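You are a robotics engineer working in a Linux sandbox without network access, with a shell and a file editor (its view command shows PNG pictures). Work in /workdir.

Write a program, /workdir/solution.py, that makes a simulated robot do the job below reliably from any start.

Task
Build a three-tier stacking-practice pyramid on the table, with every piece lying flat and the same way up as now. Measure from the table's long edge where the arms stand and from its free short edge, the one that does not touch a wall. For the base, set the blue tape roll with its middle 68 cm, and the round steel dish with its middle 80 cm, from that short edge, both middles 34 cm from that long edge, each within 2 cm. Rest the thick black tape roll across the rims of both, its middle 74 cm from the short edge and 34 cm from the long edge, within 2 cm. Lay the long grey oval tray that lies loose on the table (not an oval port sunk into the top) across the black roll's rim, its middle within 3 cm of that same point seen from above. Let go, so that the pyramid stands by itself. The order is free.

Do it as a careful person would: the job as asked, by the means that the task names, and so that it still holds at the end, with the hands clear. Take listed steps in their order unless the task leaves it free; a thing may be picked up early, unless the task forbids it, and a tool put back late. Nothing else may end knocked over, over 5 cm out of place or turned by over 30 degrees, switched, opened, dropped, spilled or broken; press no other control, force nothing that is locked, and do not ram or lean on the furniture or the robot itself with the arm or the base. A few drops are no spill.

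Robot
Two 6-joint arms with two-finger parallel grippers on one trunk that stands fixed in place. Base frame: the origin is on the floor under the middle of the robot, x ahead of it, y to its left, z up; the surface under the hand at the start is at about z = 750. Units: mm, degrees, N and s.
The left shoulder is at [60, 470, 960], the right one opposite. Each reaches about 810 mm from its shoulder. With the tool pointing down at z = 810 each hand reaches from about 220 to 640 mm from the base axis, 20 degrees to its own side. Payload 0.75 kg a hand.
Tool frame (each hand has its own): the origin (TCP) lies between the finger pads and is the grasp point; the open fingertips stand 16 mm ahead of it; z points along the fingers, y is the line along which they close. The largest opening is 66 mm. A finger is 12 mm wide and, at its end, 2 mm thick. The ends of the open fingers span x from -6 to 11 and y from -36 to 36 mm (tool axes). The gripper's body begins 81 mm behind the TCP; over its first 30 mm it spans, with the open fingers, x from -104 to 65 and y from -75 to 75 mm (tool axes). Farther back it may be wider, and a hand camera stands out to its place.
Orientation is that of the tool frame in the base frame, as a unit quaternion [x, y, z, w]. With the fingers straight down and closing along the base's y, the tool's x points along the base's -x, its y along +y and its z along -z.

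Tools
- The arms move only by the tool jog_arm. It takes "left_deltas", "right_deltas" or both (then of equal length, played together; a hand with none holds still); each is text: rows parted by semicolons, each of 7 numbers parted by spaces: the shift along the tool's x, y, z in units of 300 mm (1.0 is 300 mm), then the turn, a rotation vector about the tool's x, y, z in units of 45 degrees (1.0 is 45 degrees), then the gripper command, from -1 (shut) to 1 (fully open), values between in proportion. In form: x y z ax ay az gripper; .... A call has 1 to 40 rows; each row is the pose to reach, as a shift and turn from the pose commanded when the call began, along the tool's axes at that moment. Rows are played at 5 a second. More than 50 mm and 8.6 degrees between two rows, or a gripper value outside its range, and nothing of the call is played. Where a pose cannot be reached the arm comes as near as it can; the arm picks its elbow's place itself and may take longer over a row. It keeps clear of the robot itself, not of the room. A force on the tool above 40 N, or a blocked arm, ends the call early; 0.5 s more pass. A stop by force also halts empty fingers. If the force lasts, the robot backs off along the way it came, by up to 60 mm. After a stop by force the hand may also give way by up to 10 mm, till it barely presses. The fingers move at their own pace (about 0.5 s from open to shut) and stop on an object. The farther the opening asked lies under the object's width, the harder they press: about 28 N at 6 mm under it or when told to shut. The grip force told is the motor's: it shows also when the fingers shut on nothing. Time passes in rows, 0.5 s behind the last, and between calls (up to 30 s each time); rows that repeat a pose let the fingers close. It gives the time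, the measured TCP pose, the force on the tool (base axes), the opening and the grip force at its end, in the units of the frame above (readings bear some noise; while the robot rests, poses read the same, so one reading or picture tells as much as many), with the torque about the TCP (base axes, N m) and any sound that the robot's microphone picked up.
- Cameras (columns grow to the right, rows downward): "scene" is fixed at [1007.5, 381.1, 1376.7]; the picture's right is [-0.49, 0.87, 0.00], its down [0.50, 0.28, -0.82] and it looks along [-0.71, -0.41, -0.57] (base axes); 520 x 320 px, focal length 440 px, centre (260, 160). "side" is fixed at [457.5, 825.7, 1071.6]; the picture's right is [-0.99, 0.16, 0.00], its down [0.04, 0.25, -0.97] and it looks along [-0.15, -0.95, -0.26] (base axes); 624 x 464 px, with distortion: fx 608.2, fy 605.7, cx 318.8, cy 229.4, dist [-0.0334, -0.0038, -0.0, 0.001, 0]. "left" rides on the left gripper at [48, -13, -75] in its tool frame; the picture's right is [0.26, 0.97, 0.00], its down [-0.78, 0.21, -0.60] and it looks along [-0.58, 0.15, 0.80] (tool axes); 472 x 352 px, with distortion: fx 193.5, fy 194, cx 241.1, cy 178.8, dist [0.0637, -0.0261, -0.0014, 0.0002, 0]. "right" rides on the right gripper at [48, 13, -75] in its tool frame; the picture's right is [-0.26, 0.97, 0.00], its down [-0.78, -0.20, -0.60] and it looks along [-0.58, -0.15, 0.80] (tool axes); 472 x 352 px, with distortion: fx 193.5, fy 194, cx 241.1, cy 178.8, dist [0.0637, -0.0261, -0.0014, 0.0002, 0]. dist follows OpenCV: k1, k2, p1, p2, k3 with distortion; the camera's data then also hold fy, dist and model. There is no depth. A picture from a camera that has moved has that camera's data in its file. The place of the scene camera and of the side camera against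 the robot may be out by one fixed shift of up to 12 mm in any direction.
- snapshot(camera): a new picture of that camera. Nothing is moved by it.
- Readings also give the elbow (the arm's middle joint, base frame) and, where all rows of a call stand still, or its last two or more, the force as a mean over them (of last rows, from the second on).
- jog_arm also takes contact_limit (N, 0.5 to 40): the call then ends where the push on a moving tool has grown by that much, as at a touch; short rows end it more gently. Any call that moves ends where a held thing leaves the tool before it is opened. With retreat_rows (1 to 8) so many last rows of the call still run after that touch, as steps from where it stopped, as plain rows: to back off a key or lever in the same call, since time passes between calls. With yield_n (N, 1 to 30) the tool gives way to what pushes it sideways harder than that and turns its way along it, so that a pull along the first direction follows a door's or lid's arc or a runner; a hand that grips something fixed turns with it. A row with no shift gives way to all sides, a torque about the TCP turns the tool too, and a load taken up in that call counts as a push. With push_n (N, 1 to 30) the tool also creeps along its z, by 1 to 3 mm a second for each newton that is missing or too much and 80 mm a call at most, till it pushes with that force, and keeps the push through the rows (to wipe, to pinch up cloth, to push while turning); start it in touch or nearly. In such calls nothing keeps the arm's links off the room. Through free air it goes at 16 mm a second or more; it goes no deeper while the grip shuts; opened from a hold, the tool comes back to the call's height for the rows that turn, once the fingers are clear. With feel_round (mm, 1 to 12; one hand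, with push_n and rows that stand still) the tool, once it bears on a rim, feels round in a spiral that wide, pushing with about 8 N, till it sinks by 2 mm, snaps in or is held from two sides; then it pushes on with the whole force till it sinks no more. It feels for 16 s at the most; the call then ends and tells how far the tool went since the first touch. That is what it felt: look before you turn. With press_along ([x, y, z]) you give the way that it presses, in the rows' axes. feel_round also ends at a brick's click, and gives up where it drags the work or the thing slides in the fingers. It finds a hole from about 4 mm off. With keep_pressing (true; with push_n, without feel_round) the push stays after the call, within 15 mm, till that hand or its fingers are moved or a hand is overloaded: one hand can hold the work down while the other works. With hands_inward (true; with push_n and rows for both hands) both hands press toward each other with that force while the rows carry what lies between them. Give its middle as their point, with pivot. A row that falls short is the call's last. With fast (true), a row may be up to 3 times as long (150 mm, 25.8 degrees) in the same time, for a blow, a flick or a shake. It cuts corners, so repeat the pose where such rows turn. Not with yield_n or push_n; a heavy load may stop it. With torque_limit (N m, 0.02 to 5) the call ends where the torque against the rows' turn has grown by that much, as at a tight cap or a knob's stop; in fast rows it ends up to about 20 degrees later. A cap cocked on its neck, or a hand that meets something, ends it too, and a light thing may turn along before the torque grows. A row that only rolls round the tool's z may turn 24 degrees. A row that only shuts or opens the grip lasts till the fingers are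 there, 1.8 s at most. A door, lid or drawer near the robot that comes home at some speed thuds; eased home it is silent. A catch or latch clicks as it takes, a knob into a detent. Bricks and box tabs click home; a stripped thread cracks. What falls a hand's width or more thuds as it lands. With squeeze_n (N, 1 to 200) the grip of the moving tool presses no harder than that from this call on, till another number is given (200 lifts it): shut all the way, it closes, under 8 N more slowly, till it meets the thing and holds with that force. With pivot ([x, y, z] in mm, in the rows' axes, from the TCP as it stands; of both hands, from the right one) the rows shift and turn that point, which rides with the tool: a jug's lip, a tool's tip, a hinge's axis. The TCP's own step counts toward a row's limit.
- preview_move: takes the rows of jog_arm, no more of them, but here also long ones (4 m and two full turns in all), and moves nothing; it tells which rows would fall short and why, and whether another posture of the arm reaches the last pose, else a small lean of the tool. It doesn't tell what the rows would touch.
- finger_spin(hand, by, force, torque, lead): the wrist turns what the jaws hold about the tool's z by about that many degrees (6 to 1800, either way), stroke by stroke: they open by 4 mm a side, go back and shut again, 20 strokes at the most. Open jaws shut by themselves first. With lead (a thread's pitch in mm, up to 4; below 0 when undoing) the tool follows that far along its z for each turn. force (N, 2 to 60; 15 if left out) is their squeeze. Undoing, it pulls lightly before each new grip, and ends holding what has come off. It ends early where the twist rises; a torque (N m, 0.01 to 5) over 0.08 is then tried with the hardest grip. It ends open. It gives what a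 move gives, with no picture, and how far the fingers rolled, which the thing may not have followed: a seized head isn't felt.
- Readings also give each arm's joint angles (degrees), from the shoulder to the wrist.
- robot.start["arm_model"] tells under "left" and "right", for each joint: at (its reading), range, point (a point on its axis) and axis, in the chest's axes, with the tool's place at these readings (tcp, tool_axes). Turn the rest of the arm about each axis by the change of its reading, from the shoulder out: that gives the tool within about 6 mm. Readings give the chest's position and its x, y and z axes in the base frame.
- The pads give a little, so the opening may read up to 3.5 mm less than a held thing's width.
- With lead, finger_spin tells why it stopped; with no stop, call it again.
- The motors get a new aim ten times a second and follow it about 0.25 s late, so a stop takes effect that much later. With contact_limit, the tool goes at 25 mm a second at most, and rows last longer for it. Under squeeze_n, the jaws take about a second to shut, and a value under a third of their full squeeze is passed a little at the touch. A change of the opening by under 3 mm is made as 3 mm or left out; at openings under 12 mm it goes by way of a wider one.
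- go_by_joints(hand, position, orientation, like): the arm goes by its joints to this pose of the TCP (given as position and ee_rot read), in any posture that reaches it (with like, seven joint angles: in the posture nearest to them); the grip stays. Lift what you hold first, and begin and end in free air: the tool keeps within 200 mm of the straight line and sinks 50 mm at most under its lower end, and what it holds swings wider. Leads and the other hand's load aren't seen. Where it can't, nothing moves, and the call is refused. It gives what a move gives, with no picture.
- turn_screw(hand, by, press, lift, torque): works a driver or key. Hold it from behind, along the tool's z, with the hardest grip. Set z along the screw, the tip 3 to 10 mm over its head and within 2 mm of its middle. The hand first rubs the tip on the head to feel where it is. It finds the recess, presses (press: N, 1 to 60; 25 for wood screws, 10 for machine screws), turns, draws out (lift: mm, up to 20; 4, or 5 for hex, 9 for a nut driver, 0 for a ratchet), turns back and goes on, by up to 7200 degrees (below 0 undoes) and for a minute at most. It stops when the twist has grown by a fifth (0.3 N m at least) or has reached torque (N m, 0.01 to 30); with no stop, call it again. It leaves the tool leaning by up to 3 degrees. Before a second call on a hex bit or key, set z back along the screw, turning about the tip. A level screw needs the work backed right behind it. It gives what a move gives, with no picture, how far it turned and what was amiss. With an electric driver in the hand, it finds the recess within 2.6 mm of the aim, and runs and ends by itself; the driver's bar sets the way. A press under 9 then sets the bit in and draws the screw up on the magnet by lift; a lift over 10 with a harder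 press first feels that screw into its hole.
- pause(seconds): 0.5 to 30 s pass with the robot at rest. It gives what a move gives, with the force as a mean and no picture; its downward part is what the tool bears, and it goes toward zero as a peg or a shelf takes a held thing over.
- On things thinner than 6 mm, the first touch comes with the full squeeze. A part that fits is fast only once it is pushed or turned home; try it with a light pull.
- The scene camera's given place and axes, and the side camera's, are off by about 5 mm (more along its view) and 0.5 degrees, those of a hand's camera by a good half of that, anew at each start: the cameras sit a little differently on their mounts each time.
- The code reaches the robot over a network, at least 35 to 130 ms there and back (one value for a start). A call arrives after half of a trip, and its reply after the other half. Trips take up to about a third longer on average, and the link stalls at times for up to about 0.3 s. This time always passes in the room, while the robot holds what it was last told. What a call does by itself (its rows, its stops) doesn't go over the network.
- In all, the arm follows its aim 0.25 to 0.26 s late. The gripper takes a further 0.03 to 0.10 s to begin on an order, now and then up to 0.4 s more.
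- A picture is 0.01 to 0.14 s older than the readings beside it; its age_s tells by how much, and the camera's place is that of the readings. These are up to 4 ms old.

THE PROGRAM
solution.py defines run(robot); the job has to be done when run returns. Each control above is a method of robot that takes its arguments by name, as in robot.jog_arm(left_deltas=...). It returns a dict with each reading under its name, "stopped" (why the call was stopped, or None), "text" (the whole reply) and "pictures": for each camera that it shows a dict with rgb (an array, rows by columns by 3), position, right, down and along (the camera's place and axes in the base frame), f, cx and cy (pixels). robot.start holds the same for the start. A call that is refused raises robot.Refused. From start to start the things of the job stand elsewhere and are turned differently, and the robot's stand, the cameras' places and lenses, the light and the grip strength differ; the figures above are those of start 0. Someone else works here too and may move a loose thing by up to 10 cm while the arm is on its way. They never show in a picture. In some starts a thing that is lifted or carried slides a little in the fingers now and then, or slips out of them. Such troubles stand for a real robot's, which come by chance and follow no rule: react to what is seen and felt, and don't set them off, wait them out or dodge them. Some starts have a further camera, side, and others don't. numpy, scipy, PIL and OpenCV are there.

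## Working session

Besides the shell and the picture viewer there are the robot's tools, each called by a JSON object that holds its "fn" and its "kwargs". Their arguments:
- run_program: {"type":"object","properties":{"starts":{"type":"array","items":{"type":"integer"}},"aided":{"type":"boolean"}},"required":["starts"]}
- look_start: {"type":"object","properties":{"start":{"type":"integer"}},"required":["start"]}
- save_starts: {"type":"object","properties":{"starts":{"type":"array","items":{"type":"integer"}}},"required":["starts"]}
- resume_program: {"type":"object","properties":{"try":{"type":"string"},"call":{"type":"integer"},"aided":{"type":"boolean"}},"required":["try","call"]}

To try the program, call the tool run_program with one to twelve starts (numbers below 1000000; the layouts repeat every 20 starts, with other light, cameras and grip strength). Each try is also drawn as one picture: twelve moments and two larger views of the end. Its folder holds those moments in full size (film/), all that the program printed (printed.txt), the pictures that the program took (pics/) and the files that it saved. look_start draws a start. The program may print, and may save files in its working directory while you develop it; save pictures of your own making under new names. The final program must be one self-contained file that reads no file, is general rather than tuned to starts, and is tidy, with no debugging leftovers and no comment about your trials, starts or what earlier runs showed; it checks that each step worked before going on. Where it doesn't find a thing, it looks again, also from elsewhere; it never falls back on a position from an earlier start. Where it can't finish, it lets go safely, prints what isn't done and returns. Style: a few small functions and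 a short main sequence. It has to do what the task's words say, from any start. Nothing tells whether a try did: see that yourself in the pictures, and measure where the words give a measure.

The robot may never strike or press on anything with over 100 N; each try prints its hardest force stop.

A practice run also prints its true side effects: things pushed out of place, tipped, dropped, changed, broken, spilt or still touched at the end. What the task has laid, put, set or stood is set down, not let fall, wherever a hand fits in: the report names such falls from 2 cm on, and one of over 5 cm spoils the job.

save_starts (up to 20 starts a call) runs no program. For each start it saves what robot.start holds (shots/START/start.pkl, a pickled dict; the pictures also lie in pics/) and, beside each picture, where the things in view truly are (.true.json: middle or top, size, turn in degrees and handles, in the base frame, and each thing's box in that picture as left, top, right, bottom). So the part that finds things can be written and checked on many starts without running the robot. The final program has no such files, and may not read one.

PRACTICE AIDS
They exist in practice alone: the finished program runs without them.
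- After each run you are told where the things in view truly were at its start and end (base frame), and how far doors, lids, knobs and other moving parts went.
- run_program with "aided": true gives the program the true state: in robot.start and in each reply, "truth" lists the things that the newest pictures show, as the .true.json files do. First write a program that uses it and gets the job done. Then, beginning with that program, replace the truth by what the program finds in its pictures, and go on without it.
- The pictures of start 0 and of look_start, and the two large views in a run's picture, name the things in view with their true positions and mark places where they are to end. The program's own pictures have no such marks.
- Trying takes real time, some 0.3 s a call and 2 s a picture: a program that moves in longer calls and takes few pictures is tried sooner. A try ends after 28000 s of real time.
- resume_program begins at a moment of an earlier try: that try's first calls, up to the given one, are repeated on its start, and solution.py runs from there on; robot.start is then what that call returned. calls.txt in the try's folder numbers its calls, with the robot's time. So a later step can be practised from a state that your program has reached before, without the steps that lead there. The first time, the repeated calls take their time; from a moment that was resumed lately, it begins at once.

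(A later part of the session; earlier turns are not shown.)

{"fn": "run_program", "kwargs": {"starts": [5000,5021,5042,5063,5084,5105,5126,5147,5168,5189]}}

```text
start 5000: the program ran to its end; ended at 207 s after 139 calls; force stops 0; side effects: none; picture: runs/016_start5000/film.png
truly, at the start (base frame, mm): masking tape middle [402.0, 287.0, 762.0], turned -90.0 degrees; left table side top [550.0, 10.0, 750.0], turned -90.0 degrees; steel parts dish middle [479.0, -198.0, 762.0], turned -14.0 degrees; duct tape middle [328.0, 92.0, 774.0], turned 47.0 degrees; left cable port cover middle [227.0, -246.0, 761.0], turned -90.0 degrees; screw practice block middle [520.0, 406.0, 767.0], turned -90.0 degrees
truly, at the end (base frame, mm): masking tape middle [488.0, 71.0, 762.0], turned -64.0 degrees; left table side top [550.0, 10.0, 750.0], turned -90.0 degrees; steel parts dish middle [489.0, -50.0, 762.0], turned -12.0 degrees; duct tape middle [491.0, 10.0, 799.0], turned 44.0 degrees; left cable port cover middle [492.0, 9.0, 834.0], turned -154.0 degrees; right wing nut middle [350.0, 570.0, 771.0], turned -90.0 degrees; screw practice block middle [520.0, 406.0, 767.0], turned -90.0 degrees; steel stud plate middle [350.0, 600.0, 762.0], turned -90.0 degrees; left wing nut middle [350.0, 630.0, 771.0], turned -90.0 degrees; battery tester slider middle [525.0, 652.0, 778.0], slid to -0.0 (shut 0.0, open 16.0); battery tester middle [550.0, 620.0, 765.0], turned -90.0 degrees
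truly, parts that move: big cross-head screw turns from 0 (shut) to 1080 (open) degrees: 1080 at the start, 1080 to 1080 on the way, 1080 at the end; battery tester slider slides from 0 (shut) to 16 (open) mm: -0 at the start, -0 to -0 on the way, -0 at the end; test box switch turns from -9 (shut) to 9 (open) degrees: -9 at the start, -9 to -9 on the way, -9 at the end; slotted screw turns from 0 (shut) to 1080 (open) degrees: 1080 at the start, 1080 to 1080 on the way, 1080 at the end; small cross-head screw turns from 0 (shut) to 1080 (open) degrees: 1080 at the start, 1080 to 1080 on the way, 1080 at the end
Looking again: the blue tape roll is not where it was.
The pyramid stands.

start 5021: the program ran to its end; ended at 200 s after 135 calls; force stops 0; side effects: none; picture: runs/016_start5021/film.png
truly, at the start (base frame, mm): masking tape middle [370.0, 113.0, 762.0], turned -80.0 degrees; left table side top [500.0, 60.0, 750.0], turned -90.0 degrees; steel parts dish middle [380.0, -238.0, 762.0], turned -90.0 degrees; duct tape middle [295.0, -40.0, 774.0], turned -94.0 degrees; left cable port cover middle [271.0, -221.0, 761.0], turned -90.0 degrees; slotted screw middle [470.0, 262.0, 787.0], turned to 1080.0 degrees (shut 0.0, open 1080.0); small cross-head screw middle [470.0, 312.0, 787.0], turned to 1080.0 degrees (shut 0.0, open 1080.0); screw practice block middle [470.0, 312.0, 767.0], turned -90.0 degrees; big cross-head screw middle [470.0, 362.0, 788.0], turned to 1080.0 degrees (shut 0.0, open 1080.0)
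truly, at the end (base frame, mm): masking tape middle [442.0, 118.0, 762.0], turned -85.0 degrees; left table side top [500.0, 60.0, 750.0], turned -90.0 degrees; steel parts dish middle [440.0, 1.0, 762.0], turned -91.0 degrees; duct tape middle [442.0, 58.0, 799.0], turned -94.0 degrees; left cable port cover middle [443.0, 59.0, 834.0], turned -136.0 degrees; big cross-head screw middle [470.0, 362.0, 788.0], turned to 1080.0 degrees (shut 0.0, open 1080.0); small cross-head screw middle [470.0, 312.0, 787.0], turned to 1080.0 degrees (shut 0.0, open 1080.0); slotted screw middle [470.0, 262.0, 787.0], turned to 1080.0 degrees (shut 0.0, open 1080.0); screw practice block middle [470.0, 312.0, 767.0], turned -90.0 degrees; steel stud plate middle [300.0, 650.0, 762.0], turned -90.0 degrees; big cross-head screwdriver middle [395.0, -725.0, 760.0], turned -72.0 degrees; left tray link middle [658.0, -607.0, 851.0], turned to 120.0 degrees (shut 0.0, open 120.0); battery tester middle [500.0, 670.0, 765.0], turned -90.0 degrees; battery tester slider middle [475.0, 702.0, 778.0], slid to -0.0 (shut 0.0, open 16.0)
truly, parts that move: slotted screw turns from 0 (shut) to 1080 (open) degrees: 1080 at the start, 1080 to 1080 on the way, 1080 at the end; small cross-head screw turns from 0 (shut) to 1080 (open) degrees: 1080 at the start, 1080 to 1080 on the way, 1080 at the end; big cross-head screw turns from 0 (shut) to 1080 (open) degrees: 1080 at the start, 1080 to 1080 on the way, 1080 at the end; left tray link turns from 0 (shut) to 120 (open) degrees: 120 at the start, 120 to 120 on the way, 120 at the end; battery tester slider slides from 0 (shut) to 16 (open) mm: -0 at the start, -0 to -0 on the way, -0 at the end
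The pyramid stands.

start 5042: the program ran to its end; ended at 195 s after 128 calls; force stops 0; side effects: none; picture: runs/016_start5042/film.png
truly, at the start (base frame, mm): masking tape middle [295.0, 250.0, 762.0], turned 83.0 degrees; left table side top [600.0, 60.0, 750.0], turned -90.0 degrees; steel parts dish middle [532.0, -124.0, 762.0], turned -2.0 degrees; duct tape middle [262.0, 85.0, 774.0], turned -33.0 degrees; left cable port cover middle [235.0, -138.0, 761.0], turned -90.0 degrees; slotted screw middle [517.0, 350.0, 787.0], turned to 1080.0 degrees (shut 0.0, open 1080.0); small cross-head screw middle [517.0, 400.0, 787.0], turned to 1080.0 degrees (shut 0.0, open 1080.0); screw practice block middle [517.0, 400.0, 767.0], turned -90.0 degrees
truly, at the end (base frame, mm): masking tape middle [544.0, 123.0, 762.0], turned 114.0 degrees; left table side top [600.0, 60.0, 750.0], turned -90.0 degrees; steel parts dish middle [546.0, 2.0, 762.0], turned -17.0 degrees; duct tape middle [547.0, 63.0, 799.0], turned -31.0 degrees; left cable port cover middle [543.0, 64.0, 834.0], turned -30.0 degrees; small cross-head screw middle [517.0, 400.0, 787.0], turned to 1080.0 degrees (shut 0.0, open 1080.0); slotted screw middle [517.0, 350.0, 787.0], turned to 1080.0 degrees (shut 0.0, open 1080.0); screw practice block middle [517.0, 400.0, 767.0], turned -90.0 degrees; steel stud plate middle [400.0, 650.0, 762.0], turned -90.0 degrees
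truly, parts that move: slotted screw turns from 0 (shut) to 1080 (open) degrees: 1080 at the start, 1080 to 1080 on the way, 1080 at the end; small cross-head screw turns from 0 (shut) to 1080 (open) degrees: 1080 at the start, 1080 to 1080 on the way, 1080 at the end; big cross-head screw turns from 0 (shut) to 1080 (open) degrees: 1080 at the start, 1080 to 1080 on the way, 1080 at the end; battery tester slider slides from 0 (shut) to 16 (open) mm: -0 at the start, -0 to -0 on the way, -0 at the end
The pyramid stands.

start 5063: the program ran to its end; ended at 216 s after 138 calls; force stops 0; side effects: none; picture: runs/016_start5063/film.png
truly, at the start (base frame, mm): masking tape middle [385.0, 272.0, 762.0], turned -102.0 degrees; left table side top [550.0, 10.0, 750.0], turned -90.0 degrees; steel parts dish middle [430.0, -130.0, 762.0], turned -90.0 degrees; duct tape middle [331.0, 108.0, 774.0], turned -178.0 degrees; left cable port cover middle [219.0, -22.0, 761.0], turned -90.0 degrees; screw practice block middle [520.0, 420.0, 767.0], turned -90.0 degrees
truly, at the end (base frame, mm): masking tape middle [490.0, 71.0, 762.0], turned -101.0 degrees; left table side top [550.0, 10.0, 750.0], turned -90.0 degrees; steel parts dish middle [487.0, -50.0, 762.0], turned -117.0 degrees; duct tape middle [490.0, 14.0, 799.0], turned 166.0 degrees; left cable port cover middle [489.0, 9.0, 834.0], turned 1.0 degrees; right wing nut middle [350.0, 570.0, 771.0], turned -90.0 degrees; screw practice block middle [520.0, 420.0, 767.0], turned -90.0 degrees; steel stud plate middle [350.0, 600.0, 762.0], turned -90.0 degrees; left wing nut middle [350.0, 630.0, 771.0], turned -90.0 degrees; battery tester slider middle [525.0, 653.0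, 778.0], slid to -0.0 (shut 0.0, open 16.0); battery tester middle [550.0, 620.0, 765.0], turned -90.0 degrees
truly, parts that move: big cross-head screw turns from 0 (shut) to 1080 (open) degrees: 1080 at the start, 1080 to 1080 on the way, 1080 at the end; battery tester slider slides from 0 (shut) to 16 (open) mm: -0 at the start, -0 to -0 on the way, -0 at the end; test box switch turns from -9 (shut) to 9 (open) degrees: -9 at the start, -9 to -9 on the way, -9 at the end; slotted screw turns from 0 (shut) to 1080 (open) degrees: 1080 at the start, 1080 to 1080 on the way, 1080 at the end; small cross-head screw turns from 0 (shut) to 1080 (open) degrees: 1080 at the start, 1080 to 1080 on the way, 1080 at the end
Looking again: the steel dish is not where it was.
The pyramid stands.

start 5084: the program ran to its end; ended at 192 s after 130 calls; force stops 0; side effects: none; picture: runs/016_start5084/film.png
truly, at the start (base frame, mm): masking tape middle [296.0, 228.0, 762.0], turned -95.0 degrees; left table side top [550.0, 10.0, 750.0], turned -90.0 degrees; steel parts dish middle [377.0, -200.0, 762.0], turned -90.0 degrees; duct tape middle [292.0, -46.0, 774.0], turned -4.0 degrees; left cable port cover middle [235.0, -261.0, 761.0], turned -90.0 degrees; slotted screw middle [467.0, 300.0, 787.0], turned to 1080.0 degrees (shut 0.0, open 1080.0); small cross-head screw middle [467.0, 350.0, 787.0], turned to 1080.0 degrees (shut 0.0, open 1080.0); screw practice block middle [467.0, 350.0, 767.0], turned -90.0 degrees
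truly, at the end (base frame, mm): masking tape middle [491.0, 74.0, 762.0], turned -110.0 degrees; left table side top [550.0, 10.0, 750.0], turned -90.0 degrees; steel parts dish middle [489.0, -47.0, 762.0], turned -87.0 degrees; duct tape middle [495.0, 17.0, 799.0], turned -1.0 degrees; left cable port cover middle [489.0, 15.0, 834.0], turned -150.0 degrees; small cross-head screw middle [467.0, 350.0, 787.0], turned to 1080.0 degrees (shut 0.0, open 1080.0); slotted screw middle [467.0, 300.0, 787.0], turned to 1080.0 degrees (shut 0.0, open 1080.0); screw practice block middle [467.0, 350.0, 767.0], turned -90.0 degrees; right wing nut middle [350.0, 570.0, 771.0], turned -90.0 degrees; steel stud plate middle [350.0, 600.0, 762.0], turned -90.0 degrees; left wing nut middle [350.0, 630.0, 771.0], turned -90.0 degrees; battery tester slider middle [525.0, 652.0, 778.0], slid to -0.0 (shut 0.0, open 16.0); battery tester middle [550.0, 620.0, 765.0], turned -90.0 degrees
truly, parts that move: slotted screw turns from 0 (shut) to 1080 (open) degrees: 1080 at the start, 1080 to 1080 on the way, 1080 at the end; small cross-head screw turns from 0 (shut) to 1080 (open) degrees: 1080 at the start, 1080 to 1080 on the way, 1080 at the end; big cross-head screw turns from 0 (shut) to 1080 (open) degrees: 1080 at the start, 1080 to 1080 on the way, 1080 at the end; battery tester slider slides from 0 (shut) to 16 (open) mm: -0 at the start, -0 to -0 on the way, -0 at the end
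The pyramid stands.

start 5105: the program ran to its end; ended at 187 s after 123 calls; force stops 0; side effects: none; picture: runs/016_start5105/film.png
truly, at the start (base frame, mm): masking tape middle [260.0, 240.0, 762.0], turned -90.0 degrees; left table side top [550.0, 60.0, 750.0], turned -90.0 degrees; steel parts dish middle [418.0, -134.0, 762.0], turned 75.0 degrees; duct tape middle [245.0, 51.0, 774.0], turned -107.0 degrees; left cable port cover middle [281.0, -208.0, 761.0], turned -90.0 degrees; slotted screw middle [410.0, 350.0, 787.0], turned to 1080.0 degrees (shut 0.0, open 1080.0); small cross-head screw middle [410.0, 400.0, 787.0], turned to 1080.0 degrees (shut 0.0, open 1080.0); screw practice block middle [410.0, 400.0, 767.0], turned -90.0 degrees
truly, at the end (base frame, mm): masking tape middle [492.0, 124.0, 762.0], turned -75.0 degrees; left table side top [550.0, 60.0, 750.0], turned -90.0 degrees; steel parts dish middle [494.0, 3.0, 762.0], turned 63.0 degrees; duct tape middle [495.0, 64.0, 799.0], turned -93.0 degrees; left cable port cover middle [493.0, 62.0, 834.0], turned -149.0 degrees; small cross-head screw middle [410.0, 400.0, 787.0], turned to 1080.0 degrees (shut 0.0, open 1080.0); big cross-head screw middle [410.0, 450.0, 788.0], turned to 1080.0 degrees (shut 0.0, open 1080.0); slotted screw middle [410.0, 350.0, 787.0], turned to 1080.0 degrees (shut 0.0, open 1080.0); screw practice block middle [410.0, 400.0, 767.0], turned -90.0 degrees; steel stud plate middle [350.0, 650.0, 762.0], turned -90.0 degrees
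truly, parts that move: slotted screw turns from 0 (shut) to 1080 (open) degrees: 1080 at the start, 1080 to 1080 on the way, 1080 at the end; small cross-head screw turns from 0 (shut) to 1080 (open) degrees: 1080 at the start, 1080 to 1080 on the way, 1080 at the end; big cross-head screw turns from 0 (shut) to 1080 (open) degrees: 1080 at the start, 1080 to 1080 on the way, 1080 at the end; battery tester slider slides from 0 (shut) to 16 (open) mm: -0 at the start, -0 to -0 on the way, -0 at the end
The pyramid stands.

start 5126: the program ran to its end; ended at 293 s after 198 calls; force stops 0; side effects: none; picture: runs/016_start5126/film.png
truly, at the start (base frame, mm): masking tape middle [370.0, 268.0, 762.0], turned -90.0 degrees; left table side top [550.0, 10.0, 750.0], turned -90.0 degrees; steel parts dish middle [532.0, -66.0, 762.0], turned 76.0 degrees; duct tape middle [276.0, 108.0, 774.0], turned 5.0 degrees; left cable port cover middle [218.0, -70.0, 761.0], turned -90.0 degrees
truly, at the end (base frame, mm): masking tape middle [492.0, 74.0, 762.0], turned -90.0 degrees; left table side top [550.0, 10.0, 750.0], turned -90.0 degrees; steel parts dish middle [495.0, -47.0, 762.0], turned 73.0 degrees; duct tape middle [487.0, 15.0, 799.0], turned 16.0 degrees; left cable port cover middle [492.0, 13.0, 834.0], turned -156.0 degrees; slotted screw middle [520.0, 378.0, 787.0], turned to 1080.0 degrees (shut 0.0, open 1080.0); big cross-head screw middle [520.0, 478.0, 788.0], turned to 1080.0 degrees (shut 0.0, open 1080.0); screw practice block middle [520.0, 428.0, 767.0], turned -90.0 degrees; steel stud plate middle [350.0, 600.0, 762.0], turned -90.0 degrees; battery tester slider middle [525.0, 653.0, 778.0], slid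 to -0.0 (shut 0.0, open 16.0); battery tester middle [550.0, 620.0, 765.0], turned -90.0 degrees
truly, parts that move: slotted screw turns from 0 (shut) to 1080 (open) degrees: 1080 at the start, 1080 to 1080 on the way, 1080 at the end; big cross-head screw turns from 0 (shut) to 1080 (open) degrees: 1080 at the start, 1080 to 1080 on the way, 1080 at the end; battery tester slider slides from 0 (shut) to 16 (open) mm: -0 at the start, -0 to -0 on the way, -0 at the end; test box switch turns from -9 (shut) to 9 (open) degrees: -9 at the start, -9 to -9 on the way, -9 at the end; small cross-head screw turns from 0 (shut) to 1080 (open) degrees: 1080 at the start, 1080 to 1080 on the way, 1080 at the end
Looking again: the fingers did not get round the oval tray.
Putting the oval tray back: the black tape roll has moved.
The pyramid stands.

start 5147: the program ran to its end; ended at 232 s after 155 calls; force stops 0; side effects: none; picture: runs/016_start5147/film.png
truly, at the start (base frame, mm): masking tape middle [480.0, 93.0, 762.0], turned -13.0 degrees; left table side top [650.0, 110.0, 750.0], turned -90.0 degrees; steel parts dish middle [530.0, -178.0, 762.0], turned -90.0 degrees; duct tape middle [314.0, 57.0, 774.0], turned 11.0 degrees; left cable port cover middle [303.0, -189.0, 761.0], turned -90.0 degrees; slotted screw middle [620.0, 322.0, 787.0], turned to 1080.0 degrees (shut 0.0, open 1080.0); small cross-head screw middle [620.0, 372.0, 787.0], turned to 1080.0 degrees (shut 0.0, open 1080.0); screw practice block middle [620.0, 372.0, 767.0], turned -90.0 degrees; big cross-head screw middle [620.0, 422.0, 788.0], turned to 1080.0 degrees (shut 0.0, open 1080.0)
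truly, at the end (base frame, mm): masking tape middle [594.0, 175.0, 762.0], turned -12.0 degrees; left table side top [650.0, 110.0, 750.0], turned -90.0 degrees; steel parts dish middle [588.0, 54.0, 762.0], turned -47.0 degrees; duct tape middle [595.0, 119.0, 799.0], turned 17.0 degrees; left cable port cover middle [593.0, 121.0, 834.0], turned -44.0 degrees; big cross-head screw middle [620.0, 422.0, 788.0], turned to 1080.0 degrees (shut 0.0, open 1080.0); small cross-head screw middle [620.0, 372.0, 787.0], turned to 1080.0 degrees (shut 0.0, open 1080.0); slotted screw middle [620.0, 322.0, 787.0], turned to 1080.0 degrees (shut 0.0, open 1080.0); screw practice block middle [620.0, 372.0, 767.0], turned -90.0 degrees
truly, parts that move: slotted screw turns from 0 (shut) to 1080 (open) degrees: 1080 at the start, 1080 to 1080 on the way, 1080 at the end; small cross-head screw turns from 0 (shut) to 1080 (open) degrees: 1080 at the start, 1080 to 1080 on the way, 1080 at the end; big cross-head screw turns from 0 (shut) to 1080 (open) degrees: 1080 at the start, 1080 to 1080 on the way, 1080 at the end; battery tester slider slides from 0 (shut) to 16 (open) mm: -0 at the start, -0 to -0 on the way, -0 at the end; left tray link turns from 0 (shut) to 120 (open) degrees: 120 at the start, 120 to 120 on the way, 120 at the end
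The pyramid stands.

start 5168: the program ran to its end; ended at 186 s after 120 calls; force stops 0; side effects: none; picture: runs/016_start5168/film.png
truly, at the start (base frame, mm): masking tape middle [440.0, 127.0, 762.0], turned 87.0 degrees; left table side top [550.0, 10.0, 750.0], turned -90.0 degrees; steel parts dish middle [488.0, -191.0, 762.0], turned -178.0 degrees; duct tape middle [326.0, -24.0, 774.0], turned 175.0 degrees; left cable port cover middle [388.0, -236.0, 761.0], turned -90.0 degrees; screw practice block middle [520.0, 311.0, 767.0], turned -90.0 degrees; big cross-head screw middle [520.0, 361.0, 788.0], turned to 1080.0 degrees (shut 0.0, open 1080.0)
truly, at the end (base frame, mm): masking tape middle [492.0, 73.0, 762.0], turned 83.0 degrees; left table side top [550.0, 10.0, 750.0], turned -90.0 degrees; steel parts dish middle [491.0, -47.0, 762.0], turned -179.0 degrees; duct tape middle [487.0, 11.0, 799.0], turned 175.0 degrees; left cable port cover middle [482.0, 11.0, 834.0], turned -104.0 degrees; big cross-head screw middle [520.0, 361.0, 788.0], turned to 1080.0 degrees (shut 0.0, open 1080.0); screw practice block middle [520.0, 311.0, 767.0], turned -90.0 degrees; steel stud plate middle [350.0, 600.0, 762.0], turned -90.0 degrees; battery tester slider middle [525.0, 653.0, 778.0], slid to -0.0 (shut 0.0, open 16.0); battery tester middle [550.0, 620.0, 765.0], turned -90.0 degrees
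truly, parts that move: big cross-head screw turns from 0 (shut) to 1080 (open) degrees: 1080 at the start, 1080 to 1080 on the way, 1080 at the end; battery tester slider slides from 0 (shut) to 16 (open) mm: -0 at the start, -0 to -0 on the way, -0 at the end; test box switch turns from -9 (shut) to 9 (open) degrees: -9 at the start, -9 to -9 on the way, -9 at the end; slotted screw turns from 0 (shut) to 1080 (open) degrees: 1080 at the start, 1080 to 1080 on the way, 1080 at the end; small cross-head screw turns from 0 (shut) to 1080 (open) degrees: 1080 at the start, 1080 to 1080 on the way, 1080 at the end; left tray link turns from 0 (shut) to 120 (open) degrees: 120 at the start, 120 to 120 on the way, 120 at the end
The pyramid stands.

start 5189: the program ran to its end; ended at 254 s after 167 calls; force stops 0; side effects: none; picture: runs/016_start5189/film.png
truly, at the start (base frame, mm): masking tape middle [267.0, 324.0, 762.0], turned 177.0 degrees; left table side top [600.0, 60.0, 750.0], turned -90.0 degrees; steel parts dish middle [384.0, -150.0, 762.0], turned -90.0 degrees; duct tape middle [330.0, 63.0, 774.0], turned -13.0 degrees; left cable port cover middle [256.0, -229.0, 761.0], turned -90.0 degrees; slotted screw middle [474.0, 350.0, 787.0], turned to 1080.0 degrees (shut 0.0, open 1080.0); small cross-head screw middle [474.0, 400.0, 787.0], turned to 1080.0 degrees (shut 0.0, open 1080.0); screw practice block middle [474.0, 400.0, 767.0], turned -90.0 degrees; big cross-head screw middle [474.0, 450.0, 788.0], turned to 1080.0 degrees (shut 0.0, open 1080.0)
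truly, at the end (base frame, mm): masking tape middle [547.0, 118.0, 762.0], turned 146.0 degrees; left table side top [600.0, 60.0, 750.0], turned -90.0 degrees; steel parts dish middle [539.0, -1.0, 762.0], turned -98.0 degrees; duct tape middle [531.0, 60.0, 799.0], turned -11.0 degrees; left cable port cover middle [534.0, 58.0, 834.0], turned -122.0 degrees; small cross-head screw middle [474.0, 400.0, 787.0], turned to 1080.0 degrees (shut 0.0, open 1080.0); slotted screw middle [474.0, 350.0, 787.0], turned to 1080.0 degrees (shut 0.0, open 1080.0); big cross-head screw middle [474.0, 450.0, 788.0], turned to 1080.0 degrees (shut 0.0, open 1080.0); screw practice block middle [474.0, 400.0, 767.0], turned -90.0 degrees; right wing nut middle [400.0, 620.0, 771.0], turned -90.0 degrees; steel stud plate middle [400.0, 650.0, 762.0], turned -90.0 degrees; left wing nut middle [400.0, 680.0, 771.0], turned -90.0 degrees
truly, parts that move: slotted screw turns from 0 (shut) to 1080 (open) degrees: 1080 at the start, 1080 to 1080 on the way, 1080 at the end; small cross-head screw turns from 0 (shut) to 1080 (open) degrees: 1080 at the start, 1080 to 1080 on the way, 1080 at the end; big cross-head screw turns from 0 (shut) to 1080 (open) degrees: 1080 at the start, 1080 to 1080 on the way, 1080 at the end; battery tester slider slides from 0 (shut) to 16 (open) mm: -0 at the start, -0 to -0 on the way, -0 at the end
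Looking again: the blue tape roll is not where it was.
The pyramid stands.
```

```bash
cd /workdir && cmp solution.py dev/final_v2.py && wc -l solution.py && ls runs | tail -30 && cat runs/016_start5126/printed.txt && ls runs/016_start5126 runs/016_start5126/pics | head -100
```

```text
1037 solution.py
014_start12
014_start16
014_start18
014_start2
014_start200
014_start201
014_start203
014_start205
014_start3117
014_start41
015_start114
015_start12
015_start2
015_start203
015_start205
015_start306
015_start309
015_start316
015_start327
015_start41
016_start5000
016_start5021
016_start5042
016_start5063
016_start5084
016_start5105
016_start5126
016_start5147
016_start5168
016_start5189
Looking again: the fingers did not get round the oval tray.
Putting the oval tray back: the black tape roll has moved.
The pyramid stands.
runs/016_start5126:
calls.txt
film
film.png
pics
printed.txt
solution.py

runs/016_start5126/pics:
000_left.json
000_left.png
000_right.json
000_right.png
000_scene.json
000_scene.png
000_side.json
000_side.png
001_scene.json
001_scene.png
003_right.json
003_right.png
006_right.json
006_right.png
008_right.json
008_right.png
011_right.json
011_right.png
013_left.json
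013_left.png
016_left.json
016_left.png
018_left.json
018_left.png
021_left.json
021_left.png
023_left.json
023_left.png
026_left.json
026_left.png
028_left.json
028_left.png
031_left.json
031_left.png
035_scene.json
035_scene.png
038_left.json
038_left.png
040_left.json
040_left.png
044_left.json
044_left.png
047_left.json
047_left.png
052_scene.json
052_scene.png
053_left.json
053_left.png
060_left.json
060_left.png
063_scene.json
063_scene.png
066_right.json
066_right.png
068_right.json
068_right.png
072_right.json
072_right.png
076_right.json
076_right.png
080_scene.json
080_scene.png
081_right.json
081_right.png
089_right.json
089_right.png
092_scene.json
092_scene.png
094_left.json
094_left.png
097_left.json
097_left.png
100_left.json
100_left.png
103_left.json
103_left.png
109_scene.json
109_scene.png
110_left.json
110_left.png
117_left.json
117_left.png
119_scene.json
119_scene.png
122_left.json
122_left.png
125_left.json
125_left.png
129_left.json
129_left.png
134_left.json
```

```bash
cd /workdir && sed -n 1,520p solution.py
```

```text
"""Build a three-tier pyramid from two tape rolls, a steel dish and an oval tray.

Every picture adds outlines of the pieces and of the table's edges to one least-squares
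estimate, which holds their places and also the errors of the arms' readings.
Poses are 4 x 4 matrices in the base frame; lengths are in mm.
"""
from collections import namedtuple
from contextlib import suppress
from copy import copy
from itertools import product

import cv2
import numpy as np
from scipy.linalg import block_diag
from scipy.spatial.transform import Rotation

WIDE_OPEN = 66
TABLE_Z = 750.0
BEVEL = 2.5  # the table's top face ends this far short of its edges
PLINTH = np.array([[-100.0, -620.0, 770.0], [170.0, 620.0, 833.0]])  # the box that carries the arms

# Seen from above, a piece is the set of points within `radius` of a line of length 2 * `half`.
# It is pinched by its wall, which lies `wall` from that line and leans out by `flare` degrees,
# with the fingertips `depth` below the rim. Its goal is given from the long and the short edge.
Piece = namedtuple("Piece", "name radius half height core wall flare depth opening goal level")
BLUE = Piece("blue tape roll", 55.8, 0, 25.1, 39.6, 47, 0, 19, 52, (340, 680), 0)
DISH = Piece("steel dish", 52.3, 0, 22.8, None, 47, 14, 15, 32, (340, 800), 0)
BLACK = Piece("black tape roll", 57.2, 0, 48.1, 39.4, 48, 0, 30, 52, (340, 740), 25)
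TRAY = Piece("oval tray", 26.0, 67.5, 22.4, None, 25.5, 4, 13, 28, (340, 740), 73)
PIECES = (BLUE, DISH, BLACK, TRAY)


# ---------------------------------------------------------------- geometry

def pose_of(position=(0, 0, 0), axes=np.eye(3)):
    pose = np.eye(4)
    pose[:3, :3], pose[:3, 3] = axes, position
    return pose


def square(axes):
    """The rotation matrix nearest to three axes that were read with few digits."""
    return Rotation.from_matrix(np.transpose(axes)).as_matrix()


def turn(axis, degrees):
    return pose_of(axes=Rotation.from_euler(axis, degrees, degrees=True).as_matrix())


def carry(pose, points):
    return points @ pose[:3, :3].T + pose[:3, 3]


def carry_all(poses, points):
    return np.einsum("nij,pj->npi", poses[:, :3, :3], points) + poses[:, None, :3, 3]


def difference(start, end):
    """The shift and the rotation vector (degrees) from one pose to another, in the first one's axes."""
    step = np.linalg.inv(start) @ end
    return step[:3, 3], Rotation.from_matrix(step[:3, :3]).as_rotvec(degrees=True)


def between(start, end, shift_step, turn_step):
    """Poses along the straight way from one pose to another, no farther apart than the given steps."""
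    shift, spin = difference(start, end)
    number = int(max(np.linalg.norm(shift) / shift_step, np.linalg.norm(spin) / turn_step)) + 2
    return start @ np.array([pose_of(part * shift, Rotation.from_rotvec(part * spin, degrees=True).as_matrix())
                             for part in np.linspace(0, 1, number)])


def raised(pose, rise):
    return pose_of([0, 0, rise]) @ pose


def backed(tool, distance):
    return tool @ pose_of([0, 0, -distance])


def heading(pose):
    """The turn about the vertical that a pose holds."""
    return np.degrees(np.arctan2(pose[1, 0] - pose[0, 1], pose[0, 0] + pose[1, 1]))


def tilt(pose):
    return np.degrees(np.arccos(np.clip(pose[2, 2], -1, 1)))


def hinges(axes, points):
    """Screws that turn by one degree about lines."""
    return np.radians(np.hstack([axes, np.cross(points, axes)]))


def freedoms(pose, turns, shifts):
    """Six screws that turn about and shift along the axes of a pose by the given amounts."""
    axes = pose[:3, :3].T
    screws = np.vstack([hinges(axes, pose[:3, 3]), np.hstack([0 * axes, axes])])
    return screws * np.r_[np.ones(3) * turns, np.ones(3) * shifts][:, None]


def chain(screws, amounts):
    """The motion made by a chain of screws, and the screws as that motion leaves them."""
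    spin, slide = screws[:, :3] * amounts[:, None], screws[:, 3:] * amounts[:, None]
    angle = np.maximum(np.linalg.norm(spin, axis=1, keepdims=True), 1e-4)
    across = np.cross(spin, slide)
    steps = np.tile(np.eye(4), (len(screws), 1, 1))
    steps[:, :3, :3] = Rotation.from_rotvec(spin).as_matrix()
    steps[:, :3, 3] = (slide + across * (1 - np.cos(angle)) / angle ** 2
                       + np.cross(spin, across) * (angle - np.sin(angle)) / angle ** 3)
    for i in range(1, len(steps)):
        steps[i] = steps[i - 1] @ steps[i]
    spin, slide = np.einsum("nij,nkj->kni", steps[:, :3, :3], screws.reshape(-1, 2, 3))
    return steps[-1], np.hstack([spin, slide + np.cross(steps[:, :3, 3], spin)])


def oval(radius, half, z, step=5.0):
    """Points and outward normals round an oval with straight sides, or round a circle."""
    arc = np.linspace(-np.pi / 2, np.pi / 2, round(np.pi * radius / step), endpoint=False)
    side = np.arange(half, -half, -step)
    angle = np.r_[arc, np.full(len(side), np.pi / 2)]
    normals = np.c_[np.cos(angle), np.sin(angle), 0 * angle]
    points = radius * normals + np.outer(np.r_[np.full(len(arc), half), side], [1, 0, 0])
    return np.vstack([points, -points]) + [0, 0, z], np.vstack([normals, -normals])


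def box_points(box, counts):
    return np.array(list(product(*map(np.linspace, *box, counts))), float)


def table_points(x, y):
    return np.dstack(np.meshgrid(x, y, TABLE_Z))


def hull_points(piece, grow=0.0, step=12.0):
    return np.vstack([oval(piece.radius + grow, piece.half, z, step)[0] for z in (0, piece.height)])


def top(piece, pose):
    return carry(pose, hull_points(piece))[:, 2].max()


def beside(piece, pose, points):
    """How far points lie outside a piece's footprint."""
    local = carry(np.linalg.inv(pose), points)
    return np.hypot(np.maximum(abs(local[..., 0]) - piece.half, 0), local[..., 1]) - piece.radius


def overlap(piece, pose, other, place, margin):
    return beside(piece, pose, carry(place, np.vstack([hull_points(other), np.zeros(3)]))).min() < margin


HAND_BASE = box_points([[-104, -75, -81], [65, 75, -81]], (6, 6, 1))


def finger_points(opening):
    """Corners of both fingers at several heights, as an array [finger, point, xyz] in the tool frame."""
    z = np.linspace(16, -68, 13)
    low, high = np.interp(z, [-68, 16], [-30, -1.5]), np.interp(z, [-68, 16], [36, 9.5])
    inner, outer = 0 * z, np.interp(z, [-68, -35, 16], [25, 24, 2.5])
    finger = np.vstack([np.c_[x, y + opening / 2, z] for x in (low, high) for y in (inner, outer)])
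    return np.array([finger, finger * [1, -1, 1]])


def hand_points(opening, grow=0.0):
    return np.vstack([*finger_points(opening + 2 * grow), HAND_BASE + np.sign(HAND_BASE) * [0, grow, 0]])


def pinch_point(piece):
    """Where the pads bear on a piece's wall, in the tool frame."""
    return np.array([4, 0, 16 - piece.depth / 2])


# ---------------------------------------------------------------- outlines in pictures

# A cue is a filter across an outline: (picture layer, offset outward, weight).
RIM = (("warm", 1, 1), ("warm", -1, -1))
SHOULDER = (("light", -1, 0.5), ("light", 1, -0.5))
BRIGHT_LINE = (("light", 0, 0.5), ("light", 2, -0.25), ("light", -2, -0.25))
LIP = BRIGHT_LINE + (("warm", 0, -1), ("warm", 2, 1))
CORE = BRIGHT_LINE + (("warm", 0, 0.3), ("warm", 2, -0.3))
SILHOUETTE = (("grey", 1, 1), ("grey", -1, -1))
BRINK = (("foreign", 1, 1), ("foreign", -1, -1))

Outline = namedtuple("Outline", "points normals tangents cue")
Marks = namedtuple("Marks", "points pixels normals noise")
Fit = namedtuple("Fit", "pose marks share")


def level_outline(points, normals, cue):
    return Outline(points, normals, np.cross([0, 0, 1], normals), cue)


def piece_outlines(piece, eye=(0, 0, 1e6)):
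    """The edges of a piece's top that show from `eye`, given in the piece's frame."""
    close = eye[2] - piece.height < 85
    step = 2.5 if close else 5
    rim, normals = oval(piece.radius, piece.half, piece.height, step)
    if not piece.core:
        return [level_outline(rim, normals, LIP)]
    near = ((eye - rim) * normals).sum(1) > 0.2 * (eye[2] - piece.height)
    return [level_outline(rim[~near], normals[~near], RIM),
            level_outline(rim[near], normals[near], SHOULDER + RIM if close else SHOULDER),
            level_outline(*oval(piece.core, 0, piece.height, step), CORE)]


def table_outlines(eye, sight):
    """The short and the long edge, from their common corner on, where `eye` is well above them on the inner side."""
    outlines = []
    for ends, number, normal in (([[20, -BEVEL, 0], [600, -BEVEL, 0]], 59, (0, 1, 0)),
                                ([[BEVEL, -20, 0], [BEVEL, -1500, 0]], 149, (-1, 0, 0))):
        points = np.linspace(*ends, number)
        points = points[(((eye - points) ** 2).sum(1) < sight * eye[2]) & (eye @ normal < 0)]
        outlines.append(level_outline(points, np.tile(normal, (len(points), 1)), BRINK))
    return outlines


def finger_outlines(opening):
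    """The edges of the fingers that a hand camera sees against the background."""
    edges = (((-1, 0, 16), (-19.1, 4.8, -35), (-1, 0, 0), 14), ((8.5, 2.5, 16), (17, 19.7, -25), (1, 0, 0), 14),
             ((0, 0, 16), (7, 0, 16), (0, 0, 1), 6))
    outlines = []
    for (start, end, normal, number), mirror in product(edges, ([1, 1, 1], [1, -1, 1])):
        points = (np.linspace(start, end, number + 1)[1:] + [0, opening / 2, 0]) * mirror
        outlines.append(Outline(points, np.tile(normal, (number, 1)), np.gradient(points, axis=0) / 4, SILHOUETTE))
    return outlines


class View:
    """A picture with its camera, its colour layers and the mask of what is hidden in it."""

    def __init__(self, picture):
        self.pose = pose_of(picture["position"], square([picture[name] for name in ("right", "down", "along")]))
        self.focal = np.array([picture["f"], picture.get("fy", picture["f"])])
        self.centre = np.array([picture["cx"], picture["cy"]])
        self.distortion = picture.get("dist", np.zeros(5))
        red, green, blue = cv2.split(cv2.GaussianBlur(np.float32(picture["rgb"]), (0, 0), 0.8) + 8)
        self.layers = {"warm": np.log(red / blue), "rosy": np.log(red * blue / green ** 2),
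                       "light": np.log(red + green + blue), "clear": np.ones_like(red)}

    def table_colour(self):
        pixels = self.project(table_points(np.arange(280, 700, 10), np.arange(-400, 500, 10)))
        clear = self.sample("clear", pixels) > 0.99
        return {name: np.median(self.sample(name, pixels)[clear]) for name in ("warm", "rosy", "light")}

    def refer_to(self, table_colour):
        """Express all colours relative to the bare table's."""
        for name, value in table_colour.items():
            self.layers[name] = self.layers[name] - value
        self.layers["grey"] = np.exp(self.layers["light"])
        self.layers["wooden"] = self.layers["warm"] + 0.15 * self.layers["light"]
        self.layers["foreign"] = np.hypot(self.layers["warm"], self.layers["rosy"])
        bare = (self.layers["foreign"] < 0.11) & (self.layers["light"] > -0.6) & (self.layers["clear"] > 0)
        self.layers["bare"] = cv2.erode(np.float32(bare), np.ones((3, 3)))

    def project(self, points):
        local = (points - self.pose[:3, 3]) @ self.pose[:3, :3]
        depth = np.maximum(local[..., 2], 0.55 * np.hypot(local[..., 0], local[..., 1]) + 1e-3)
        x, y = local[..., 0] / depth, local[..., 1] / depth
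        k1, k2, p1, p2, k3 = self.distortion
        r2 = x * x + y * y
        scale = 1 + r2 * (k1 + r2 * (k2 + r2 * k3))
        return np.stack([x * scale + 2 * p1 * x * y + p2 * (r2 + 2 * x * x),
                         y * scale + 2 * p2 * x * y + p1 * (r2 + 2 * y * y)], -1) * self.focal + self.centre

    def sample(self, layer, pixels):
        grid = np.float32(pixels).reshape(len(pixels), -1, 2)
        return cv2.remap(self.layers[layer], grid, None, cv2.INTER_LINEAR).reshape(pixels.shape[:-1])

    def fit_piece(self, piece, start, screws, guess=0):
        outlines = piece_outlines(piece, carry(np.linalg.inv(start), self.pose[:3, 3]))
        return self.fit(outlines, start, screws, guess=guess)

    def shown(self, piece, pose):
        """The share of a piece's rim that is in sight, and neither too far off nor at too low an angle."""
        rim = carry(pose, piece_outlines(piece)[0].points)
        distance = np.linalg.norm(rim - self.pose[:3, 3], axis=1)
        slant = (self.pose[2, 3] - rim[:, 2]) / distance
        return np.mean(self.sample("clear", self.project(rim)) * (slant > 0.3) * (slant * self.focal[0] > distance / 6))

    def resembles(self, piece, pose):
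        """Whether the colours within an outline are those of the piece."""
        def ring(radius, below=0, layer="warm", percentile=50):
            pixels = self.project(carry(pose, oval(radius, piece.half, piece.height - below)[0]))
            values = self.sample(layer, pixels)[self.sample("clear", pixels) > 0.99]
            return np.percentile(values, percentile) if len(values) else np.nan

        face, middle = ring(piece.radius - 7), 0.3 * piece.radius
        if piece is BLUE:
            return face < -0.62
        if piece is BLACK:
            return -0.62 < face < min(-0.15, ring(piece.core) - 0.1)
        has_floor = ring(middle, 10) < -0.18 and ring(middle, 10, "light") > -0.8
        stands_out = ring(piece.wall - 2.5, 13, "wooden", 80) < -0.09  # a sunk port shows no outer wall
        return -0.65 < face < -0.18 and has_floor and stands_out

    def hiding(self, solids, margin=3):
        """A copy of this view in which the given convex solids are masked."""
        clear = self.layers["clear"].copy()
        for points in solids:
            ahead = (points - self.pose[:3, 3]) @ self.pose[:3, 2] > 1
            if ahead.any():
                hull = cv2.convexHull(np.int32(np.round(self.project(points[ahead]))))
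                cv2.fillConvexPoly(clear, hull, 0)
                cv2.polylines(clear, [hull], True, 0, 2 * margin)
        view = copy(self)
        view.layers = {**self.layers, "clear": clear}
        return view

    def misfit(self, pose, marks):
        """Distances of an outline from its marks, in units of their noise, and their change per screw."""
        points = carry(pose, marks.points)
        nudged = points + np.vstack([np.zeros(3), 0.1 * np.eye(3)])[:, None]
        distance = ((self.project(nudged) - marks.pixels) * marks.normals).sum(-1) / marks.noise
        slope = (distance[1:] - distance[0]).T / 0.1
        return distance[0], np.hstack([np.cross(points, slope), slope])

    def trace(self, outlines, pose, reach):
        """Seek an outline within `reach` of its expected place. Gives the marks and the count in sight."""
        found, in_sight = [], 0
        for points, normals, tangents, cue in outlines:
            if not len(points):
                continue
            pixels, outward, onward = (self.project(carry(pose, points + step)) for step in (0, normals, tangents))
            across = (onward - pixels)[:, ::-1] * [1, -1]
            across /= np.linalg.norm(across, axis=1, keepdims=True) + 1e-9
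            zoom = ((outward - pixels) * across).sum(1, keepdims=True)
            across *= np.sign(zoom)
            unit = across * np.maximum(1, 1.1 * abs(zoom))
            steps = np.linspace(-reach, reach, 8 * int(reach) + 1)
            line = pixels[:, None] + steps[:, None] * unit[:, None]
            response = sum(weight * self.sample(layer, line + offset * unit[:, None])
                           for layer, offset, weight in cue)
            clear = np.minimum(*(self.sample("clear", line + side * unit[:, None]) for side in (-2, 2))) > 0.99
            best = np.argmax(response * clear * (1 - 0.4 * (steps / reach) ** 2), axis=1)
            rows, inner = np.arange(len(best)), np.clip(best, 1, len(steps) - 2)
            good = (response[rows, best] > 0.06) & clear[rows, inner - 1] & clear[rows, inner + 1] & (best == inner)
            in_sight += clear[:, len(steps) // 2].sum()
            found.append((points[good], line[rows, best][good], across[good], np.hypot(0.45, 0.5 * zoom[good, 0])))
        return Marks(*(np.concatenate(part) for part in zip(*found))), in_sight

    def fit(self, outlines, start, screws, reaches=(5, 4, 3, 2, 2), guess=0):
        """Move outlines onto the picture. Gives the pose, the marks that fit, and their share of those in sight."""
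        amounts = np.zeros(len(screws)) + guess
        pose = chain(screws, amounts)[0] @ start
        for reach in reaches:
            marks, in_sight = self.trace(outlines, pose, reach)
            if len(marks.points) < 8:
                return Fit(pose, marks, 0.0)
            for _ in range(3):
                distance, slope = self.misfit(pose, marks)
                slope = slope @ screws.T
                weighted = slope.T * 0.3 / (1 + (distance / reach) ** 2)
                amounts -= np.linalg.solve(weighted @ slope + np.eye(len(screws)), weighted @ distance + amounts)
                pose = chain(screws, amounts)[0] @ start
        good = abs(self.misfit(pose, marks)[0]) < 2
        return Fit(pose, Marks(*(part[good] for part in marks)), good.sum() / max(in_sight, 1))

    def search(self, outlines, plane, extent, headings, number=3, cell=2.5):
        """The poses in a plane, within `extent` of its origin, at which outlines match the picture best."""
        layer = outlines[0].cue[-1][0]
        points = np.vstack([outline.points for outline in outlines])
        normals = np.vstack([outline.normals * (-1 if outline.cue is CORE else 1) for outline in outlines])
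        size = int(np.hypot(points[:, 0], points[:, 1]).max() / cell) + 1
        span = np.int32(np.ones(2) * extent / cell)
        x, y = np.meshgrid(*(cell * np.arange(-n - size, n + size + 1) for n in span))
        pixels = self.project(carry(plane, np.dstack([x, y, 0 * x + points[0, 2]])))
        clear = cv2.erode(np.float32(self.sample("clear", pixels) > 0.99), np.ones((5, 5)))
        slope = np.dstack(np.gradient(cv2.GaussianBlur(self.sample(layer, pixels), (0, 0), 1.0), cell)[::-1])
        slope *= clear[..., None] / np.sqrt((slope ** 2).sum(2, keepdims=True) + 0.015 ** 2)
        scores = []
        for angle in headings:
            columns, rows = np.int32(np.round(carry(turn("z", angle), points)[:, :2] / cell)).T + size
            stencil = np.zeros((2 * size + 1, 2 * size + 1, 3), np.float32)
            np.add.at(stencil, (rows, columns), carry(turn("z", angle), normals) + [0, 0, 1])
            in_sight = cv2.matchTemplate(clear, stencil[..., 2], cv2.TM_CCORR)
            scores.append(cv2.matchTemplate(np.float32(slope), stencil[..., :2], cv2.TM_CCORR)
                          / (0.6 * in_sight + 0.4 * len(points)))
        score, angle, poses = np.max(scores, 0), np.argmax(scores, 0), []
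        while len(poses) < number and score.max() > 0.15:
            row, column = np.unravel_index(score.argmax(), score.shape)
            shift = pose_of([*(cell * ([column, row] - span)), 0])
            poses.append(plane @ shift @ turn("z", headings[angle[row, column]]))
            cv2.circle(score, (int(column), int(row)), int(25 / cell), 0, -1)
        return poses


# ---------------------------------------------------------------- what is known of the room

Frame = namedtuple("Frame", "pose screws unknowns")  # a pose and the screws by which it may be wrong


class Estimate:
    """An iterated Kalman filter over the amounts of screws. Each starts at 0 with a spread of 1."""

    def __init__(self):
        self.amounts, self.spread = np.zeros(0), np.zeros((0, 0))

    def unknowns(self, number=6):
        self.amounts, self.spread = np.r_[self.amounts, np.zeros(number)], block_diag(self.spread, np.eye(number))
        return np.arange(len(self.amounts))[-number:]

    def frame(self, pose, turns, shifts):
        return Frame(pose, freedoms(pose, turns, shifts), self.unknowns())

    def pose(self, frame):
        return chain(frame.screws, self.amounts[frame.unknowns])[0] @ frame.pose

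    def leeway(self, camera, body=Frame(None, np.zeros((0, 6)), np.zeros(0, int))):
        """Six screws that span what is not known of a body's pose as a camera sees it."""
        index = np.r_[camera.unknowns, body.unknowns]
        root = np.linalg.cholesky(self.spread[np.ix_(index, index)] + 1e-9 * np.eye(len(index)))
        return np.linalg.qr(root.T @ np.vstack([-camera.screws, body.screws]), mode="r")

    def accept(self, view, body, marks, limit=30):
        """Take in marks of a body's outline, unless they are too much at odds with what is known."""
        camera, amounts = view.camera, self.amounts
        index, noise = np.r_[camera.unknowns, body.unknowns], max(1, len(marks.points) / 15)
        for _ in range(4):
            (camera_move, camera_screws), (body_move, body_screws) = (
                chain(frame.screws, amounts[frame.unknowns]) for frame in (camera, body))
            view.pose = camera_move @ camera.pose
            distance, slope = view.misfit(body_move @ body.pose, marks)
            slope = slope @ np.vstack([-camera_screws, body_screws]).T
            news = slope @ (amounts - self.amounts)[index] - distance
            shared = self.spread[:, index] @ slope.T
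            weight = np.linalg.inv(slope @ shared[index] + noise * np.eye(len(news)))
            amounts = self.amounts + shared @ (weight @ news)
        accepted = news @ weight @ news < limit
        if accepted:
            self.amounts, self.spread = amounts, self.spread - shared @ weight @ shared.T
        view.pose = self.pose(camera)
        return accepted


class World(Estimate):
    """The table's corner and the pieces that are not in a hand, as the pictures so far show them."""

    def __init__(self, robot):
        super().__init__()
        self.robot, self.corner, self.bodies = robot, None, {}
        self.views, self.colours, self.scene_camera = [], {}, None
        self.arms = [Arm(self, side) for side in ("left", "right")]

    def place(self, piece):
        return self.pose(self.bodies[piece])

    def places(self, but=None):
        return {piece: self.place(piece) for piece in self.bodies if piece is not but}

    def at(self, spot):
        return self.pose(self.corner) @ spot

    def as_spot(self, pose):
        return np.linalg.inv(self.pose(self.corner)) @ pose

    def goal(self, piece):
        return self.at(pose_of([piece.goal[0], -piece.goal[1], piece.level]))

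    def put(self, piece, pose):
        """Note that a piece has been set down at about this pose. It may have nudged its neighbours."""
        for other, place in {**self.places(), piece: pose}.items():
            if overlap(piece, pose, other, place, 10):
                self.bodies[other] = self.frame(place, (0.5, 0.5, 5), (6, 6, 0.7))

    def lying_on(self, piece):
        pose = self.place(piece)
        return [other for other, place in self.places(piece).items()
                if place[2, 3] > pose[2, 3] + 6 and overlap(piece, pose, other, place, 0)]

    def add_view(self, name, view, camera):
        view.camera, view.pose = camera, self.pose(camera)
        if name not in self.colours:
            self.colours[name] = view.table_colour()
        view.refer_to(self.colours[name])
        self.views.append(view)
        return view

    def scene_view(self):
        """A picture from the fixed camera, with the arms masked."""
        view = View(self.robot.snapshot(camera="scene")["pictures"]["scene"])
        self.scene_camera = self.scene_camera or self.frame(view.pose, 0.5, 8)
        view = view.hiding(solid for arm in self.arms for solid in arm.solids())
        return self.add_view("scene", view, self.scene_camera)

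    def could_rest(self, piece, pose, flat):
        """Whether a piece at this pose would be within reach, and neither float nor sink into what is under it."""
        lowest = carry(pose, hull_points(piece))[:, 2].min()
        support = max([TABLE_Z] + [place[2, 3] + other.height for other, place in self.places(piece).items()
                                   if place[2, 3] < pose[2, 3] + 15 and overlap(piece, pose, other, place, -5)])
        return pose[0, 3] < 670 and (support if flat else TABLE_Z) - 8 < lowest < support + 8

    def seek(self, view, piece, least_share):
        """Search a view for a piece, flat or else askew: near its last place if it has one, else anywhere."""
        last, extent = (self.place(piece), 130) if piece in self.bodies else (pose_of([410, 0, TABLE_Z]), (260, 520))
        headings = heading(last) + (np.arange(-90, 90, 6) if piece.half else np.zeros(1))
        starts = [start for z in {TABLE_Z, TABLE_Z + piece.level}
                  for start in view.search(piece_outlines(piece), pose_of([*last[:2, 3], z]), extent, headings)]
        for flat, turns, shifts in ((True, (0.5, 0.5, 8), (60, 60, 0.7)), (False, 6, (30, 30, 12))):
            matches = []
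            for start in starts:
                screws = np.vstack([self.leeway(view.camera), freedoms(start, turns, np.minimum(shifts, 12))])
                pose, marks, share = view.fit_piece(piece, start, screws)
                score, guess = share * view.shown(piece, pose), start if flat else pose
                if (share > max(least_share, 0 if flat else 0.78) and score > 0.55 and view.resembles(piece, pose)
                        and self.could_rest(piece, guess, flat)):
                    matches.append((score, guess, marks))
            if matches:
                _, guess, marks = max(matches, key=lambda match: match[0])
                if piece in self.bodies and self.accept(view, self.bodies[piece], marks):
                    return True
                body = self.frame(guess, turns, shifts)
                if self.accept(view, body, marks):
                    self.bodies[piece] = body
                    return True
        return False

    def locate(self, view, piece):
        """Measure a piece where it is expected; only a clearly better match elsewhere shows that it has moved."""
        view.pose, body = self.pose(view.camera), self.bodies.get(piece)
        rim = (self.pose(body)[2, 3] if body else TABLE_Z) + piece.height
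```

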